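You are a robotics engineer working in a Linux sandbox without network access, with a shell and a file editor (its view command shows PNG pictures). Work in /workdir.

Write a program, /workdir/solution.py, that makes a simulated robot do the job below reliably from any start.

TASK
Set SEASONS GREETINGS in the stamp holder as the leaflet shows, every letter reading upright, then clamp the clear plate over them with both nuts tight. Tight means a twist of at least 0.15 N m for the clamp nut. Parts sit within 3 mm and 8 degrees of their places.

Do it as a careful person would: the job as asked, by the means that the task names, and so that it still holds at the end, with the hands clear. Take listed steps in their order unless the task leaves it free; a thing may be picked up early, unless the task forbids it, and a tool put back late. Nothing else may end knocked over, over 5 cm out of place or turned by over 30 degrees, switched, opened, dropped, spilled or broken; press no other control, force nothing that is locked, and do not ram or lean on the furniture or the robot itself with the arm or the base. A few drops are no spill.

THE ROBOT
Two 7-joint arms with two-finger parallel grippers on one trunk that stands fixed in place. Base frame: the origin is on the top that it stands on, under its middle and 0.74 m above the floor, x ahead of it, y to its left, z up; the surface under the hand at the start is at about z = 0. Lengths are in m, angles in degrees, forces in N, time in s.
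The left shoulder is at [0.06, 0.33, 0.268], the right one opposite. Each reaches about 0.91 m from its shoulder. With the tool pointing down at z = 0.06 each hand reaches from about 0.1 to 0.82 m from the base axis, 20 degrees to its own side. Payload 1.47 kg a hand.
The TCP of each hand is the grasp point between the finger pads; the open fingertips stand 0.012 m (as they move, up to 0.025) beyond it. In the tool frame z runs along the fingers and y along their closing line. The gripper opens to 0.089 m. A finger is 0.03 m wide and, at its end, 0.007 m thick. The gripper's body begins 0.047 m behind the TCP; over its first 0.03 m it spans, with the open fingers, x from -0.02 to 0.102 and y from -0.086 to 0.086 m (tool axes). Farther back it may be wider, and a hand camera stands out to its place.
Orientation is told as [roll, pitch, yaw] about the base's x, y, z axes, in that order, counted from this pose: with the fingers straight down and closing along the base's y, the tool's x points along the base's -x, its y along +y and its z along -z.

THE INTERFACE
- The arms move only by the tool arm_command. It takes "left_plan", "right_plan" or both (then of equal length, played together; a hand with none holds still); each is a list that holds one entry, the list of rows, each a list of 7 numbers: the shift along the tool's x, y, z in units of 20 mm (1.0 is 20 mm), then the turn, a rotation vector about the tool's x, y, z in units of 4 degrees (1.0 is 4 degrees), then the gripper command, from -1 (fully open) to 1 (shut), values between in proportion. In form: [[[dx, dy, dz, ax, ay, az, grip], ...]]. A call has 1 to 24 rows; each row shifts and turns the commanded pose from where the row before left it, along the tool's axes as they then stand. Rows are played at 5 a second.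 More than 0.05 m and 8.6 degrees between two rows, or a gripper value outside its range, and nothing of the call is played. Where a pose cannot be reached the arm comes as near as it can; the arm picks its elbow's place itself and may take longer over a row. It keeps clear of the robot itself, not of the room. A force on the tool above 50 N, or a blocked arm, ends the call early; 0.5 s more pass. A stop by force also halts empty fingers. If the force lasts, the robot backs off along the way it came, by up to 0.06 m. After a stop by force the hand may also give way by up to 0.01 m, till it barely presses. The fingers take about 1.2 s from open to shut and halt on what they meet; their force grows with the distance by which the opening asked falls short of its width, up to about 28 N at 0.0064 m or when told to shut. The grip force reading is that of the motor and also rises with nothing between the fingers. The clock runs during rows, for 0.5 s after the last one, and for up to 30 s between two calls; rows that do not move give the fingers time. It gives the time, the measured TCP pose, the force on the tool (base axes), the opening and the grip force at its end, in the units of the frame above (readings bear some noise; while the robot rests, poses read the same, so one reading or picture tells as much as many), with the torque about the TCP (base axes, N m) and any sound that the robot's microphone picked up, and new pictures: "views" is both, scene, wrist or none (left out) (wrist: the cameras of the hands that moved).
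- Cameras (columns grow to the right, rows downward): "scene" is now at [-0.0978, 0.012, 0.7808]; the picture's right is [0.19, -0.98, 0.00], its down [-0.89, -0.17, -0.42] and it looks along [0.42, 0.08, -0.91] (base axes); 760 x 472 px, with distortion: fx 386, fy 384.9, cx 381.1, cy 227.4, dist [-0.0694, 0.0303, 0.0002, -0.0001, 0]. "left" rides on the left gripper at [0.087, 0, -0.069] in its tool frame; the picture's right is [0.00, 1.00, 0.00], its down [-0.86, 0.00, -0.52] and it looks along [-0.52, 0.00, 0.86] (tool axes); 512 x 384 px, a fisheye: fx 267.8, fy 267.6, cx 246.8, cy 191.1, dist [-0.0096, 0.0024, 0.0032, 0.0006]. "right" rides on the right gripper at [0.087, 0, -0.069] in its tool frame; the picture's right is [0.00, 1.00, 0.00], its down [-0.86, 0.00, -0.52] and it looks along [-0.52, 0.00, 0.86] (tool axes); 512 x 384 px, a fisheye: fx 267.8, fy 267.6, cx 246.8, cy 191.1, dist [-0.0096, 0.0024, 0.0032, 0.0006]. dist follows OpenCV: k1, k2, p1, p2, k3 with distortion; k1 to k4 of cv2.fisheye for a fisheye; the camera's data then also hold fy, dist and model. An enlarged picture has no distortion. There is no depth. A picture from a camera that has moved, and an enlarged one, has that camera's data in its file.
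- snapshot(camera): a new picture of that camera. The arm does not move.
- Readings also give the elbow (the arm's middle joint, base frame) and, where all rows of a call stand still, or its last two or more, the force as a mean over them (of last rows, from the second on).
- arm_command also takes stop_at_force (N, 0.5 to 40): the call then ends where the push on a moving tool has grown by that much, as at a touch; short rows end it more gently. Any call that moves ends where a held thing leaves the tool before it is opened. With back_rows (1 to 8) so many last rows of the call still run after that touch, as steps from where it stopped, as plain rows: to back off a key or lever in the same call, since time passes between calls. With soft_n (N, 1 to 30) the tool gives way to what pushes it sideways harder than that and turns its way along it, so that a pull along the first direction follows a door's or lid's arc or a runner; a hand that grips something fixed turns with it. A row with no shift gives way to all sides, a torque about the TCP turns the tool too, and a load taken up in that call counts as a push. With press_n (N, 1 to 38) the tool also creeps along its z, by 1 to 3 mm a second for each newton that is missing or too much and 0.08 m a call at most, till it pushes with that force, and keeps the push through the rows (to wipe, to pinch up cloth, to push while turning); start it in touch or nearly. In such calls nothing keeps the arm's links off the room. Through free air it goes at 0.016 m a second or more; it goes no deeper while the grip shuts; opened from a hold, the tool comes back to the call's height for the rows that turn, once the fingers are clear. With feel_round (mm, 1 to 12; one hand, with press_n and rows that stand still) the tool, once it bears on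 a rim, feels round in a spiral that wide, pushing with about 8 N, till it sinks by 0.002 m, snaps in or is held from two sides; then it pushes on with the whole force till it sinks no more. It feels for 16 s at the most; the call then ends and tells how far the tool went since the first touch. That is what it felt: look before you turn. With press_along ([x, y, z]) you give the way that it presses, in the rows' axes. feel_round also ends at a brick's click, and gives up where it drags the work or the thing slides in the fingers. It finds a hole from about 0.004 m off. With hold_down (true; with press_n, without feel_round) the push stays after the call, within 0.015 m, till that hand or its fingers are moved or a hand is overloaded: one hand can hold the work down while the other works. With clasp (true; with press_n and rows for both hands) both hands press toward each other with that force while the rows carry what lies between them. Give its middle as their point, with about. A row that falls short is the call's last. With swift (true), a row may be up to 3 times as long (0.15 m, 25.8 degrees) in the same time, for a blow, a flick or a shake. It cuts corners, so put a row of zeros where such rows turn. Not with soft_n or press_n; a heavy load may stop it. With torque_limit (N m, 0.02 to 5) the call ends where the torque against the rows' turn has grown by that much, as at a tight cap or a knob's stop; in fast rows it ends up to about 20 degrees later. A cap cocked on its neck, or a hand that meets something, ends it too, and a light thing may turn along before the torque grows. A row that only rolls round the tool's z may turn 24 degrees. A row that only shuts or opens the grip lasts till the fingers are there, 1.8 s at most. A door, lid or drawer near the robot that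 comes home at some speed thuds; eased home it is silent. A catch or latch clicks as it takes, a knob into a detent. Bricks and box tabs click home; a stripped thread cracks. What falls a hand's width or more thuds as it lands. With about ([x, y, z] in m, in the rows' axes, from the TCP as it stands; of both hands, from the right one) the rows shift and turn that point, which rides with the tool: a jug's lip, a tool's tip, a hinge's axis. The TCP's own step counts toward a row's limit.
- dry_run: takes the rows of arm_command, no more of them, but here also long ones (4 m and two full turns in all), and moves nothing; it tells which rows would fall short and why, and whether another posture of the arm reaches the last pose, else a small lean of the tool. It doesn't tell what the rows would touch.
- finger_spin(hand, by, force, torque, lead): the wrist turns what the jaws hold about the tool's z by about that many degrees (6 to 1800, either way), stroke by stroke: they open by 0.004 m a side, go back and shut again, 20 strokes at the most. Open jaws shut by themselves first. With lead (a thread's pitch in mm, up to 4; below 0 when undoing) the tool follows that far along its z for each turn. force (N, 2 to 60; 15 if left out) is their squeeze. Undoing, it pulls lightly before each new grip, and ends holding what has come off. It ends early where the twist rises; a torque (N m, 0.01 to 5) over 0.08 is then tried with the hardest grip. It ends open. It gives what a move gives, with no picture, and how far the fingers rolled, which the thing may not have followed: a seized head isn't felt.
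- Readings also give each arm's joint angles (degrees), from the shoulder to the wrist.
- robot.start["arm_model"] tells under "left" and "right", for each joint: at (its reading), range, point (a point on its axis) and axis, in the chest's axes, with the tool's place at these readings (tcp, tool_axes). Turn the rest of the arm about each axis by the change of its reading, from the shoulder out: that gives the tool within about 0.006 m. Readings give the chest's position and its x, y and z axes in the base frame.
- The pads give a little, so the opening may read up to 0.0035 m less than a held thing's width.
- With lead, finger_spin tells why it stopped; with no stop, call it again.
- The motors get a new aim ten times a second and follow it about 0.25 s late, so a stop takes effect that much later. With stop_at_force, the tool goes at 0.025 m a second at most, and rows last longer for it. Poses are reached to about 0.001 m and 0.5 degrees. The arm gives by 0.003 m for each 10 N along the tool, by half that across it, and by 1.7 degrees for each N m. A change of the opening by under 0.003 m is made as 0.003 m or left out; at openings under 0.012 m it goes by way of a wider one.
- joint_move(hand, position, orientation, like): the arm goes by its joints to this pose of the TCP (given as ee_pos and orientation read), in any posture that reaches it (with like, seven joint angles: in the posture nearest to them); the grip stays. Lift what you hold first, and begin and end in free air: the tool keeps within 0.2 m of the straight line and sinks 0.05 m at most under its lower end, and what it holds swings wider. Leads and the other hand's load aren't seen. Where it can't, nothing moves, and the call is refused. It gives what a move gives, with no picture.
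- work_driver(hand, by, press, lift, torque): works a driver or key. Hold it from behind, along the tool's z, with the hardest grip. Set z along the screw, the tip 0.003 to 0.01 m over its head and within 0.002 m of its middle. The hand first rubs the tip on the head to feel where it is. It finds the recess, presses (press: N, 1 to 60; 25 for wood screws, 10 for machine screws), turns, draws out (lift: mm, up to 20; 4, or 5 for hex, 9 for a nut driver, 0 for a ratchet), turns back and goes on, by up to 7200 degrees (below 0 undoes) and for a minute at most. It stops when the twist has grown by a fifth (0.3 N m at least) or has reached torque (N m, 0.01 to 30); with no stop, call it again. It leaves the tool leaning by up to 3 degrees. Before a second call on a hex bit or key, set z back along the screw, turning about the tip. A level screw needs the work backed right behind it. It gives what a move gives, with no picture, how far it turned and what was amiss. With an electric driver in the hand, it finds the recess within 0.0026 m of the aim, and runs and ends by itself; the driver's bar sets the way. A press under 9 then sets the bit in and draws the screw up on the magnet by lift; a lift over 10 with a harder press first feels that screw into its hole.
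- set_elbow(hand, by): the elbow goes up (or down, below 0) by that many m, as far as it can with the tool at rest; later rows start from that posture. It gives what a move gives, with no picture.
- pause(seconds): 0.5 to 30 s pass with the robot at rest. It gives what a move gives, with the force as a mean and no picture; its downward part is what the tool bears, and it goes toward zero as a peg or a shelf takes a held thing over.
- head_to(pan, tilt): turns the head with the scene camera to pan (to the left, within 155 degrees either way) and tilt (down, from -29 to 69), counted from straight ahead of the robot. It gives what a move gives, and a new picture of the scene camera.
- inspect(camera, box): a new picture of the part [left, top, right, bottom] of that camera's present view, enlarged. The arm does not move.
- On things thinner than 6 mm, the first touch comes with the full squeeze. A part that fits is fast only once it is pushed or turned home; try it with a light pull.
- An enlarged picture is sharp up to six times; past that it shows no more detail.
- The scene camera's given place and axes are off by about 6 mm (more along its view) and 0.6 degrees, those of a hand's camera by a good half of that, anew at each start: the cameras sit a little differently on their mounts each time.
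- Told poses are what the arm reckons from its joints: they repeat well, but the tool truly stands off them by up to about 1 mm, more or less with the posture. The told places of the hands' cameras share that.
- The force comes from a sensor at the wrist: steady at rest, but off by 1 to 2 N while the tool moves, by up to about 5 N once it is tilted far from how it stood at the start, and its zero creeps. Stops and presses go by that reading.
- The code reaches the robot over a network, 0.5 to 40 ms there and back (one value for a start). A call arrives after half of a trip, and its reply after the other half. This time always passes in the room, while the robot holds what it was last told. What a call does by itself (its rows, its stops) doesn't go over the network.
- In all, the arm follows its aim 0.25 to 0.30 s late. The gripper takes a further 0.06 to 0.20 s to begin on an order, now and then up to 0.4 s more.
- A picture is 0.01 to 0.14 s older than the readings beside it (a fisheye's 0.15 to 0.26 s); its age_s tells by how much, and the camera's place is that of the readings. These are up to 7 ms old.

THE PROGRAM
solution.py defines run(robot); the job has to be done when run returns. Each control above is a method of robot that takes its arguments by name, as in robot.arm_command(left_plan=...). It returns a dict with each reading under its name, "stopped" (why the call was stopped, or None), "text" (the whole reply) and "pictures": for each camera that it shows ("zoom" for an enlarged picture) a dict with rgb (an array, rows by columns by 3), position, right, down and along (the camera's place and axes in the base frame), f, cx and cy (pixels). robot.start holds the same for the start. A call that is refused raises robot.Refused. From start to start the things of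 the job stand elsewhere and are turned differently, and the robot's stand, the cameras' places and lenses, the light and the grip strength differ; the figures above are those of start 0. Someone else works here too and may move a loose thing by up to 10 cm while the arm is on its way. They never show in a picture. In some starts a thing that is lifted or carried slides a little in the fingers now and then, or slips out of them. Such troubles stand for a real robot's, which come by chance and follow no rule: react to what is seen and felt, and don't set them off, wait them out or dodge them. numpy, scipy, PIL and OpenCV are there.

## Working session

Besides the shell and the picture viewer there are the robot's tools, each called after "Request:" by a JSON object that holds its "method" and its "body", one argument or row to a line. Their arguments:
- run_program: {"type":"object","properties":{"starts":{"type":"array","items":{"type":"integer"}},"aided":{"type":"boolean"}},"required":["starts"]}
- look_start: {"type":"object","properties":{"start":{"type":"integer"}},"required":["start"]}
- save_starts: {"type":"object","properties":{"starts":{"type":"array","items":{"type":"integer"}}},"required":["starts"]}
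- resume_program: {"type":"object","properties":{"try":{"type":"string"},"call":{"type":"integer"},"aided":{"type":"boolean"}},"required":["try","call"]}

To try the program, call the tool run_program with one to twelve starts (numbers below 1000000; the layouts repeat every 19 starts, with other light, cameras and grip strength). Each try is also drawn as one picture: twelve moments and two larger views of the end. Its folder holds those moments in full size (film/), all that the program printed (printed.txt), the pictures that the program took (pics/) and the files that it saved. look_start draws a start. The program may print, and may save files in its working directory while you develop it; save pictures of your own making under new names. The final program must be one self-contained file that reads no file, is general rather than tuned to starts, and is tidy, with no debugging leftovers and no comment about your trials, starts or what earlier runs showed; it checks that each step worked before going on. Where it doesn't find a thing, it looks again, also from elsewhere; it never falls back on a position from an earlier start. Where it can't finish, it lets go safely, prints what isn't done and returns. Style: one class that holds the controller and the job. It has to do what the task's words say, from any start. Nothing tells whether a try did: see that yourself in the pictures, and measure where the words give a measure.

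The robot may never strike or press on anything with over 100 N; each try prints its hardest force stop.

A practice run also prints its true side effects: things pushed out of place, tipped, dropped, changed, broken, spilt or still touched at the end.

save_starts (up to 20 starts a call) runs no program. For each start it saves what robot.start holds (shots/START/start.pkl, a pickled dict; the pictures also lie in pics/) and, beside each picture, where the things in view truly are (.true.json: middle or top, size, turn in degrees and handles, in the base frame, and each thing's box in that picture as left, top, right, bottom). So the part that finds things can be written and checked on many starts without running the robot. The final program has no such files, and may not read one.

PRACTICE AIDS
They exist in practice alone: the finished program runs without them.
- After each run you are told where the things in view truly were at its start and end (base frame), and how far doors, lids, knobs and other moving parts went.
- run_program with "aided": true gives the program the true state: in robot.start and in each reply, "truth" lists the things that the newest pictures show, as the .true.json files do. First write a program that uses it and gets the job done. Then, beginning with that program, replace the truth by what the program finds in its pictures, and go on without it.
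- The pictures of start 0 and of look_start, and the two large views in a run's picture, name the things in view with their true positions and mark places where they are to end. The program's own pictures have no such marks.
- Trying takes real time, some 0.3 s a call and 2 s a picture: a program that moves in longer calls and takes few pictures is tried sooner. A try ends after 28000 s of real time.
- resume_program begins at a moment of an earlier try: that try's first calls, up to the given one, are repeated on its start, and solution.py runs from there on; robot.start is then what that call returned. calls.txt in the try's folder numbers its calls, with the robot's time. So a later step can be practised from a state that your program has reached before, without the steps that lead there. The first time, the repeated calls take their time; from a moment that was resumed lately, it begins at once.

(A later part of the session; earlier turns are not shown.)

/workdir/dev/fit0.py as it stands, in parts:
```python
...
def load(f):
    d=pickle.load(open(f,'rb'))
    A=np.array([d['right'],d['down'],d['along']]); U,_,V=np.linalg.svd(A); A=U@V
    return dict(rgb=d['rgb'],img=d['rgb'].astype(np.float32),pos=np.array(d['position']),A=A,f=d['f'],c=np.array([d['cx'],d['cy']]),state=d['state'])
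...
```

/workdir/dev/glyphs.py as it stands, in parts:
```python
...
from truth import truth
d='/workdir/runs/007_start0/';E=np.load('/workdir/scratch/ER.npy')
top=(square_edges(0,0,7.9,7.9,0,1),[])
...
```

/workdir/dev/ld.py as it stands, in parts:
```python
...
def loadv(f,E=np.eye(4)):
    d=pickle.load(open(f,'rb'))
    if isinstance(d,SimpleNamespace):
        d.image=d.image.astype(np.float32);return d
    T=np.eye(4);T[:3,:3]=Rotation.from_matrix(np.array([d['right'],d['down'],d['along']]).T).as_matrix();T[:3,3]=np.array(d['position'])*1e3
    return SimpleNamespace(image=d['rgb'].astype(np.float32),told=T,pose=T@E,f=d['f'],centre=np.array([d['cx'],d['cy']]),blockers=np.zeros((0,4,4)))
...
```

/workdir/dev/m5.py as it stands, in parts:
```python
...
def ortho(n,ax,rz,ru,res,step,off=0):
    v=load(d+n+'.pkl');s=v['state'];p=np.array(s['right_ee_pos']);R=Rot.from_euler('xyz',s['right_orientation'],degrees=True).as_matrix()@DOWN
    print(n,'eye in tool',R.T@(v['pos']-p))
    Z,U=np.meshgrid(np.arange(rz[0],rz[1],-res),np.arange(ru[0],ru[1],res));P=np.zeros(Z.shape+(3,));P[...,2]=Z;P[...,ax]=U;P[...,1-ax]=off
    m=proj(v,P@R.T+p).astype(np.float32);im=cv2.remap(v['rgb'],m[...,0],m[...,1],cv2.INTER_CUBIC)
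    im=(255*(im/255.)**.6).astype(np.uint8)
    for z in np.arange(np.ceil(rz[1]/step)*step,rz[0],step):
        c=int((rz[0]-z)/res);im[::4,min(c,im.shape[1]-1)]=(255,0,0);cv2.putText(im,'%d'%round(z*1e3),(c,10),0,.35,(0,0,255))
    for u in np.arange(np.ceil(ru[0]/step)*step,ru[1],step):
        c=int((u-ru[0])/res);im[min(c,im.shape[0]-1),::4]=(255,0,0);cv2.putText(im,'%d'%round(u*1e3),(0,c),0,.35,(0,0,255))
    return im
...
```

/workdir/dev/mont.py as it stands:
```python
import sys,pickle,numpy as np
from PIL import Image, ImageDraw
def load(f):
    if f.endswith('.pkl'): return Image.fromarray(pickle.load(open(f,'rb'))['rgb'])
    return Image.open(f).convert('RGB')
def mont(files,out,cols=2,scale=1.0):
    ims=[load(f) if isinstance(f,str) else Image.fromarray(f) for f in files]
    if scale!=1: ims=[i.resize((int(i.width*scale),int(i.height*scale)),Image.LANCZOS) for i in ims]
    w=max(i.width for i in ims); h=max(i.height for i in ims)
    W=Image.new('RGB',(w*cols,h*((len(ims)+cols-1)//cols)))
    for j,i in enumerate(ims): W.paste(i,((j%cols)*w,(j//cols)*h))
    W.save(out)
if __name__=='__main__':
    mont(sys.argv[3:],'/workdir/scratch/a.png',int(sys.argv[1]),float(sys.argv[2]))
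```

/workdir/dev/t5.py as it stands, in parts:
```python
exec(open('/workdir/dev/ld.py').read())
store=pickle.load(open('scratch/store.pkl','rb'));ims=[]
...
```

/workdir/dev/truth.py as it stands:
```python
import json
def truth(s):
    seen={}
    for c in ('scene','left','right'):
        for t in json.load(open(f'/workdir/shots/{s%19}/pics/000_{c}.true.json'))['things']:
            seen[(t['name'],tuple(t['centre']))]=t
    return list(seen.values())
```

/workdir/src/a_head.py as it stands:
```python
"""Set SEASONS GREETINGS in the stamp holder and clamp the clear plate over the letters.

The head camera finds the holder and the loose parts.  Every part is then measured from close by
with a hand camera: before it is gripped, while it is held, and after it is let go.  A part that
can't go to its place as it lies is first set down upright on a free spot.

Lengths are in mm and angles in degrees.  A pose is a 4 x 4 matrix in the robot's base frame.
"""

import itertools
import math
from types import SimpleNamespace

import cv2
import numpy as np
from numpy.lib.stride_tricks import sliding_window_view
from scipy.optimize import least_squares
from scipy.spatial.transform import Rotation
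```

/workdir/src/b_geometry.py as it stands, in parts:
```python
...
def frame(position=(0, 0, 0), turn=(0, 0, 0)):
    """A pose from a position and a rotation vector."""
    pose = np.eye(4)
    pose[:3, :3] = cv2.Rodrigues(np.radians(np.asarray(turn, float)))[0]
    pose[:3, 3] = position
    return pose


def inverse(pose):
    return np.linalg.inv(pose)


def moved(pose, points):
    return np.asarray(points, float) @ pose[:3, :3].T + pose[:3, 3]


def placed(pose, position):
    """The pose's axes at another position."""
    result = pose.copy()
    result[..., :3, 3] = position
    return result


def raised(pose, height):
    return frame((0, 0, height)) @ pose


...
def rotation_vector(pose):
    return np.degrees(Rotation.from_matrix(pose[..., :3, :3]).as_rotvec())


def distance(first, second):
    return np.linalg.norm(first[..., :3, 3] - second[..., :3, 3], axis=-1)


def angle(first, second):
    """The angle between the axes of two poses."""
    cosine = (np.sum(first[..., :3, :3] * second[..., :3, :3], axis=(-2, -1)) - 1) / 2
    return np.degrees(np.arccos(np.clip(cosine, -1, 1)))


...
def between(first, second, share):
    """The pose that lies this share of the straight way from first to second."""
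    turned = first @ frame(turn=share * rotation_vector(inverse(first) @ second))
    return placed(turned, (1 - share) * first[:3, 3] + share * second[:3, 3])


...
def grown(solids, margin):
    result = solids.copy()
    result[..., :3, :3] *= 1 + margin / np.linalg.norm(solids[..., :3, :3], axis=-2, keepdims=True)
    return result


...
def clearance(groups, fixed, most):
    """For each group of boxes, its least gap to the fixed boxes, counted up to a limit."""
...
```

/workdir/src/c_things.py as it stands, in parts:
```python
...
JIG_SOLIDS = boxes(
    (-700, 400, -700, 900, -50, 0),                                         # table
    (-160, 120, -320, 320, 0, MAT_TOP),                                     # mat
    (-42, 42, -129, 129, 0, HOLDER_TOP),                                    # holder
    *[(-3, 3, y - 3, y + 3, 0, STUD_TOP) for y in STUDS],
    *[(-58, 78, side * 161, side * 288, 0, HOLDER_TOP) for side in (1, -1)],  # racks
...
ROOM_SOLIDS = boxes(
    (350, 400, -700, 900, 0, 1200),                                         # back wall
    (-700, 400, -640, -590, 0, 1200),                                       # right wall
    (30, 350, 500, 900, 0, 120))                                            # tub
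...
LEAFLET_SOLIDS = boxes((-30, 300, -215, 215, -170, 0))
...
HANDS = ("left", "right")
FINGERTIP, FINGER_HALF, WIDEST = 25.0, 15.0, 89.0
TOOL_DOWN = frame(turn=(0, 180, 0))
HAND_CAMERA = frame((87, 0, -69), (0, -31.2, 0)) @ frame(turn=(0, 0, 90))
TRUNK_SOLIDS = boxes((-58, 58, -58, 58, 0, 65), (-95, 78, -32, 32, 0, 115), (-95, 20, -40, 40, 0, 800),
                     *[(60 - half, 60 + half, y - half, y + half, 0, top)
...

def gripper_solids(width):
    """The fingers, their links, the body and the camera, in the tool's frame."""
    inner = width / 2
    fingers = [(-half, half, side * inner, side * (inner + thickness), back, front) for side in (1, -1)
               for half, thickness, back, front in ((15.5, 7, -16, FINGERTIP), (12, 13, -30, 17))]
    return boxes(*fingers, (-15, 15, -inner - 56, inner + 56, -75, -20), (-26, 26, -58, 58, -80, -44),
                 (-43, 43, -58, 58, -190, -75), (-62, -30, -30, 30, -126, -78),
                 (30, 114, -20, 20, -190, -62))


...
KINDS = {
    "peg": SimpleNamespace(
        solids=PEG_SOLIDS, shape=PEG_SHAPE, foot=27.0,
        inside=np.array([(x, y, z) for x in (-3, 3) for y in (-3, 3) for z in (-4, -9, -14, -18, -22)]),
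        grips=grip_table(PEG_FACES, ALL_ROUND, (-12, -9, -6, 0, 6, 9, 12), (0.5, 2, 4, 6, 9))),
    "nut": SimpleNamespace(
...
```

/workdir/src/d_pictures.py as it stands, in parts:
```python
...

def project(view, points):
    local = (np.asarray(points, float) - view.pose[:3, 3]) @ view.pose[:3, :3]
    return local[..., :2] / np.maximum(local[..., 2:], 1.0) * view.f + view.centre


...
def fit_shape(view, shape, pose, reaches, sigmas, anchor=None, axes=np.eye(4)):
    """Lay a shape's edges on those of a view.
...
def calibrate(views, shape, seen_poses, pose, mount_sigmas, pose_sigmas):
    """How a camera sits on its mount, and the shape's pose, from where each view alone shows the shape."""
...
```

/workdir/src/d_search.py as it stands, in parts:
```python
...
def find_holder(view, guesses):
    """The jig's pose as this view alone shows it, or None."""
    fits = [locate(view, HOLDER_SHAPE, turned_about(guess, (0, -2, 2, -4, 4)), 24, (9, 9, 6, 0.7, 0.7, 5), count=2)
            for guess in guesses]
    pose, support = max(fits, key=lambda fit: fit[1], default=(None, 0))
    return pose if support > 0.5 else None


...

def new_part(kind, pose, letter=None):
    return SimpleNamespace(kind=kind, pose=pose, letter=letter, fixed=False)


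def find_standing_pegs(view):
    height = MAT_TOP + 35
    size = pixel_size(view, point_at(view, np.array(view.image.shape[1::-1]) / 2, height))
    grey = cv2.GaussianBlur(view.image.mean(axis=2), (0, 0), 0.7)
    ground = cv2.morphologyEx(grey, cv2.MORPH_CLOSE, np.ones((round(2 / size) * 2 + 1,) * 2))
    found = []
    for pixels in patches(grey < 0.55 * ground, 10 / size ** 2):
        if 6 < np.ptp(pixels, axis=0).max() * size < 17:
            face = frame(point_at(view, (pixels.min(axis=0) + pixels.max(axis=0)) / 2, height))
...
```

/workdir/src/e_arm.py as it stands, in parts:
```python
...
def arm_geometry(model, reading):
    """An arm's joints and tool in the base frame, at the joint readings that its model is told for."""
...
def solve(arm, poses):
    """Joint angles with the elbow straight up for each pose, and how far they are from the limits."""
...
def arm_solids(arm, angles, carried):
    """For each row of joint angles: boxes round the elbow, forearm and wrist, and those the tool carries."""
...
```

```bash
cd /workdir; python3 - <<'E'
exec(open('/workdir/dev/ld.py').read())
fs=sorted(glob.glob('runs/004_start0/holder*.pkl'))+sorted(glob.glob('runs/007_start0/rh*.pkl'))
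J=frame((340,10,0));E=np.load('scratch/ER.npy')
rows=[]
for alt in (0,1):
    vs=[];seen=[];names=[]
    for f in fs:
        d=pickle.load(open(f,'rb'));st=d['state'];v=loadv(f)
        T=frame(np.multiply(st['right_ee_pos'],1000));T[:3,:3]=Rotation.from_euler('xyz',st['right_orientation'],degrees=True).as_matrix();T=T@TOOL_DOWN
        dd=(T@HAND_CAMERA)[:3,3]-v.told[:3,3]
        if alt: v.told=placed(v.told,(T@HAND_CAMERA)[:3,3])
        v.pose=v.told
        p=find_holder(v,[J])
        if p is None: continue
        vs.append(v);seen.append(p);names.append((f[-12:],dd,d['age_s']))
    E,P=calibrate(vs,HOLDER_SHAPE,seen,J,(5,5,5,.6,.6,.6),(9,9,.01,.01,.01,3))
    print(alt,E[:3,3],rotation_vector(E),P[:3,3])
    for v,n in zip(vs,names):
        v.pose=v.told@E
        p,s=fit_shape(v,HOLDER_SHAPE,P,(3,2,1,.6),(3,3,3,.01,.01,1))
        print(*n,p[:3,3]-P[:3,3],round(s,2))
print(repr(d['position']),d['right'].tolist())
E
```

```text
0 [0.78 1.06 4.44] [0.03 0.3  0.19] [340.34  10.36  -0.  ]
/holder0.pkl [-0.5  -0.35 -0.5 ] 0.219 [ 0.03 -0.2  -0.03] 0.92
/holder1.pkl [-0.46 -0.26 -0.74] 0.218 [-0.4   0.01  0.27] 0.93
holder10.pkl [ 0.15 -0.29 -0.35] 0.202 [-0.24  0.13 -0.04] 0.94
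/holder2.pkl [-0.56 -0.48 -0.38] 0.218 [ 0.02 -0.02 -0.27] 0.68
/holder3.pkl [-0.61 -0.57 -0.3 ] 0.208 [-0.02  0.05  0.09] 0.93
/holder4.pkl [-0.39 -0.56 -0.3 ] 0.224 [ 0.27 -0.39 -0.03] 0.89
/holder5.pkl [-0.72 -0.5  -0.67] 0.201 [-0.01  1.18  0.26] 0.91
/holder6.pkl [-0.55 -0.17 -0.31] 0.228 [0.37 0.1  0.16] 0.86
/holder7.pkl [-0.15  0.02 -0.75] 0.218 [0.07 0.17 0.26] 0.92
/holder8.pkl [-0.1  -0.11 -0.87] 0.219 [0.2  0.45 0.68] 0.93
/holder9.pkl [ 0.11  0.06 -0.08] 0.201 [-0.07  0.91 -0.01] 0.8
art0/rh0.pkl [-0.27 -0.85 -0.51] 0.2 [ 0.61 -0.78  0.09] 0.82
art0/rh1.pkl [-0.26 -0.48 -0.21] 0.211 [-0.44 -0.57 -0.54] 0.83
art0/rh2.pkl [ 0.19 -0.53 -0.17] 0.211 [-0.1  -0.32  0.07] 0.7
art0/rh3.pkl [ 0.05 -0.05 -0.41] 0.215 [-0.31 -0.33 -0.46] 0.75
art0/rh4.pkl [-0.3  -0.45 -0.45] 0.209 [-0.55  0.57 -0.43] 0.92
1 [0.22 1.6  4.24] [0.03 0.41 0.09] [340.12   9.9   -0.  ]
/holder0.pkl [-0.5  -0.35 -0.5 ] 0.219 [ 0.12 -0.24 -0.08] 0.92
/holder1.pkl [-0.46 -0.26 -0.74] 0.218 [-0.5   0.04  0.09] 0.93
holder10.pkl [ 0.15 -0.29 -0.35] 0.202 [-0.23  0.22  0.07] 0.94
/holder2.pkl [-0.56 -0.48 -0.38] 0.218 [ 0.21 -0.15 -0.41] 0.69
/holder3.pkl [-0.61 -0.57 -0.3 ] 0.208 [-0.01  0.05  0.24] 0.93
/holder4.pkl [-0.39 -0.56 -0.3 ] 0.224 [ 0.34 -0.2   0.14] 0.89
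/holder5.pkl [-0.72 -0.5  -0.67] 0.201 [-0.23  1.27  0.14] 0.91
/holder6.pkl [-0.55 -0.17 -0.31] 0.228 [ 0.18 -0.    0.29] 0.86
/holder7.pkl [-0.15  0.02 -0.75] 0.218 [-0.03  0.27 -0.04] 0.92
/holder8.pkl [-0.1  -0.11 -0.87] 0.219 [0.15 0.54 0.33] 0.93
/holder9.pkl [ 0.11  0.06 -0.08] 0.201 [0.13 0.91 0.17] 0.8
art0/rh0.pkl [-0.27 -0.85 -0.51] 0.2 [ 0.74 -0.73 -0.04] 0.82
art0/rh1.pkl [-0.26 -0.48 -0.21] 0.211 [-0.68 -0.18 -0.35] 0.83
art0/rh2.pkl [ 0.19 -0.53 -0.17] 0.211 [-0.15 -0.25  0.25] 0.7
art0/rh3.pkl [ 0.05 -0.05 -0.41] 0.215 [-0.21 -0.35 -0.49] 0.74
art0/rh4.pkl [-0.3  -0.45 -0.45] 0.209 [-0.48  0.33 -0.34] 0.92
array([0.2 , 0.06, 0.26]) [0.3391, 0.9408, -0.0016]
```

```bash
cd /workdir; cat > src/f_robot.py <<'E'
# ------------------------------------------------------------------------------------- the job

class Mishap(Exception):
    """A step did not work out."""


class StampJob:
    """Drives the robot and does the job."""

    def __init__(self, robot):
        self.robot = robot
        self.reading = dict(robot.start)
        self.lenses = robot.start["pictures"]
        self.arms = {hand: arm_geometry(robot.start["arm_model"][hand], robot.start) for hand in HANDS}
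        self.openings = {hand: self.width(hand) for hand in HANDS}
        self.mounts = dict.fromkeys(self.lenses, np.eye(4))
        self.jig = self.leaflet = None
        self.parts = []
        self.held = None
        self.failed_grips = []
        self.doubted_points = []

    # ---- readings

    def call(self, control, **arguments):
        try:
            reply = getattr(self.robot, control)(**arguments)
        except self.robot.Refused as refusal:
            raise Mishap(f"{control} was refused: {refusal}") from None
        self.reading.update(reply)
        return reply

    def tool(self, hand):
        pose = frame(np.multiply(self.reading[hand + "_ee_pos"], 1000))
        pose[:3, :3] = Rotation.from_euler("xyz", self.reading[hand + "_orientation"], degrees=True).as_matrix()
        return pose @ TOOL_DOWN

    def joints(self, hand):
        return np.array(self.reading[hand + "_joint angles"])

    def width(self, hand):
        return 1000 * self.reading[hand + "_gripper_width"]

    # ---- what is in the way

    def furniture(self):
        if self.leaflet is None:
            return np.vstack([TRUNK_SOLIDS, JIG_SOLIDS[:1]])
        return np.vstack([TRUNK_SOLIDS, self.jig @ JIG_SOLIDS, self.jig @ ROOM_SOLIDS, self.leaflet @ LEAFLET_SOLIDS])

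    def obstacles(self, apart_from=None):
        return np.vstack([self.furniture()] + [solids_of(part) for part in self.parts if part is not apart_from])

    def carried(self, hand):
        """The gripper and what it holds, in the tool's frame."""
        solids = gripper_solids(self.width(hand))
        if self.held is not None and self.held.hand == hand:
            solids = np.vstack([solids, inverse(self.held.grip) @ KINDS[self.held.part.kind].solids])
        return solids

    # ---- moves

    def play(self, hand, rows, **options):
        """Play rows of shifts and turns; tells whether they ran to their end."""
        grip = float(np.clip(1 - 2 * self.openings[hand] / WIDEST, -1, 1))
        rows = [[*(np.asarray(row, float) / (20, 20, 20, 4, 4, 4)).tolist(), grip] for row in rows]
        return all(not self.call("arm_command", **{hand + "_plan": [rows[start:start + 24]]}, **options)["stopped"]
                   for start in range(0, len(rows), 24))

    def glide(self, hand, target, step=15, **options):
        """Go straight to a pose and come to rest; tells whether the way was free."""
        way = inverse(self.tool(hand)) @ target
        count = max(1, math.ceil(np.linalg.norm(way[:3, 3]) / step), math.ceil(angle(way, np.eye(4)) / 5))
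        turn = rotation_vector(way) / count
        rows = [np.r_[way[:3, 3] @ frame(turn=done * turn)[:3, :3] / count, turn] for done in range(count)]
        return self.play(hand, rows + [STILL], **options)

    def set_fingers(self, hand, opening):
        self.openings[hand] = opening
        self.play(hand, [STILL])

    def travel(self, hand, target):
        """Go to a pose by the joints, on the first of several routes that is free."""
        other = other_hand(hand)
        self.park(other, only_if_low=True)
        arm, here = self.arms[hand], self.tool(hand)
        obstacles = np.vstack([self.obstacles(self.held and self.held.part),
                               arm_solids(self.arms[other], self.joints(other)[None], self.carried(other))[0]])
        for route in routes(here, target, PARKED[hand]):
            angles, slack = solve(arm, np.array(route))
            if slack.min() > 0 and path_is_free(arm, [self.joints(hand), *angles], self.carried(hand), obstacles):
                break
        else:
            raise Mishap(f"the {hand} hand has no free way")
        for pose, like in zip(route, angles):
            orientation = Rotation.from_matrix((pose @ TOOL_DOWN)[:3, :3]).as_euler("xyz", degrees=True)
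            if self.call("joint_move", hand=hand, position=(pose[:3, 3] / 1000).tolist(),
                         orientation=orientation.tolist(), like=like.tolist())["stopped"]:
                raise Mishap(f"the {hand} hand was stopped on its way")

    def park(self, hand):
        if distance(self.tool(hand), PARKED[hand]) > 10 or angle(self.tool(hand), PARKED[hand]) > 10:
            self.travel(hand, PARKED[hand])

    def reach(self, hand, target):
        """Bring one hand to rest at a pose, with the other one out of its way."""
        self.park(other_hand(hand))
        if distance(self.tool(hand), target) > 10 or angle(self.tool(hand), target) > 10:
            self.travel(hand, target)
        if not self.glide(hand, target):
            raise Mishap(f"the {hand} hand was stopped on its way")

    # ---- pictures

    def look(self, camera, point, half, apart_from=None):
        """An enlarged view that shows this much to each side of a point."""
        lens = self.lenses[camera]
        pose = (self.tool(camera) @ HAND_CAMERA if camera in HANDS else camera_pose(lens)) @ self.mounts[camera]
        sides = np.array([(1, 0, 0), (-1, 0, 0), (0, 1, 0), (0, -1, 0)]) * (1, 1 if camera in HANDS else 0.62, 0)
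        local = moved(inverse(pose), point) + half * sides
        off_axis = np.hypot(local[:, 0], local[:, 1]) + 1e-9
        spread = np.arctan2(off_axis, local[:, 2]) / off_axis if camera in HANDS else 1 / local[:, 2]
        pixels = local[:, :2] * spread[:, None] * lens["f"] + (lens["cx"], lens["cy"])
        size = np.array(lens["rgb"].shape[1::-1])
        box = np.r_[np.clip(pixels.min(axis=0), 0, size - 30), np.clip(pixels.max(axis=0), 30, size)]
        picture = self.call("inspect", camera=camera, box=np.round(box).astype(int).tolist())["pictures"]["zoom"]
        blockers = [self.tool(camera) @ grown(gripper_solids(self.width(camera))[:4], -0.5)] if camera in HANDS else []
        if self.leaflet is not None:
            blockers += [grown(self.jig @ JIG_SOLIDS[[1, 2, 5, 6]], -3), grown(self.leaflet @ LEAFLET_SOLIDS, -3)]
            blockers += [solids_of(part) for part in self.parts if part.kind == "peg" and part is not apart_from]
        return SimpleNamespace(image=picture["rgb"].astype(np.float32), pose=camera_pose(picture) @ self.mounts[camera],
                               f=picture["f"], centre=np.array([picture["cx"], picture["cy"]]),
                               blockers=np.vstack([np.zeros((0, 4, 4))] + blockers))
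E
python3 - <<'E'
s=open('/workdir/src/f_robot.py').read()
s=s.replace('''        other = other_hand(hand)
        self.park(other, only_if_low=True)
        arm, here = self.arms[hand], self.tool(hand)
''','''        arm, here, other = self.arms[hand], self.tool(hand), other_hand(hand)
''')
open('/workdir/src/f_robot.py','w').write(s)

s=open('/workdir/src/e_arm.py').read()
s=s.rstrip('\n')+'''


def path_is_free(arm, stops, carried, obstacles):
    """Does the arm keep its distance while its joints turn evenly from each stop to the next?"""
    path = np.vstack([np.linspace(start, end, 2 + int(np.abs(end - start).max()))
                      for start, end in zip(stops, stops[1:])])
    room = clearance(arm_solids(arm, path, carried), obstacles, 12)
    return room.min() > min(room[0], room[-1]) - 2


def routes(start, end, haven):
    """Lists of poses that lead from start to end, the shortest first."""
    yield [end]
    for height in (30, 70, 150):
        yield [raised(between(start, end, 0.5), height), end]
        yield [raised(start, height), raised(end, height), end]
    for height, shift in itertools.product((0, 60), ((0, 0), (-60, 0), (60, 0), (0, 70), (0, -70))):
        aside = frame((*shift, height))
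        yield [aside @ start, aside @ end, end]
        yield [aside @ start, haven, aside @ end, end]
    yield [haven, end]


def other_hand(hand):
    return HANDS[1 - HANDS.index(hand)]


'''
open('/workdir/src/e_arm.py','w').write(s)

s=open('/workdir/src/d_pictures.py').read()
s=s.replace('''def project(view, points):''','''def camera_pose(picture):
    pose = frame(np.multiply(picture["position"], 1000))
    pose[:3, :3] = Rotation.from_matrix(np.transpose([picture[axis] for axis in ("right", "down", "along")])).as_matrix()
    return pose


def project(view, points):''')
open('/workdir/src/d_pictures.py','w').write(s)

s=open('/workdir/src/d_search.py').read()
s=s.replace('''def new_part(kind, pose, letter=None):
    return SimpleNamespace(kind=kind, pose=pose, letter=letter, fixed=False)


''','')
open('/workdir/src/d_search.py','w').write(s)

s=open('/workdir/src/c_things.py').read()
s=s.replace('''def gripper_solids(width):
    """The fingers, their links, the body and the camera, in the tool's frame."""
    inner = width / 2
    fingers = [(-half, half, side * inner, side * (inner + thickness), back, front) for side in (1, -1)''','''def gripper_solids(width, play=0):
    """The fingers as they open by the play, their links, the body and the camera, in the tool's frame."""
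    inner = (width + play) / 2
    fingers = [(-half, half, side * width / 2, side * (inner + thickness), back, front) for side in (1, -1)''')
s=s.replace('''TRUNK_SOLIDS =''','''PARKED = {"left": frame((330, 390, 340), (0, 0, 180)) @ TOOL_DOWN,
          "right": frame((330, -340, 340), (0, 0, 180)) @ TOOL_DOWN}
STILL = (0, 0, 0, 0, 0, 0)
PLAY = 10           # how much wider than a part the fingers open
STANDOFF = 45       # how far the hand stays back to look at a part
TRUNK_SOLIDS =''')
s=s.rstrip('\n')+'''


def new_part(kind, pose, letter=None):
    return SimpleNamespace(kind=kind, pose=pose, letter=letter, fixed=False)


def solids_of(part):
    return part.pose @ KINDS[part.kind].solids


'''
open('/workdir/src/c_things.py','w').write(s)
E
cat > dev/build.py <<'E'
# python3 dev/build.py [extra dev files...]  -> solution.py
import sys,glob
s=''.join(open(f).read() for f in sorted(glob.glob('/workdir/src/*.py')))
for f in sys.argv[1:]: s+='\n\n'+open(f).read()
compile(s,'solution.py','exec')
open('/workdir/solution.py','w').write(s)
print(len(s.splitlines()),'lines')
E
tail -c 300 src/b_geometry.py | cat -A | tail -4; tail -c 100 src/a_head.py | cat -A | tail -4
```

```text
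    shown = ~hidden(points, eye, solids)$
    return points[shown], edges[shown, 3:6]$
$
$
from scipy.optimize import least_squares$
from scipy.spatial.transform import Rotation$
$
$
```

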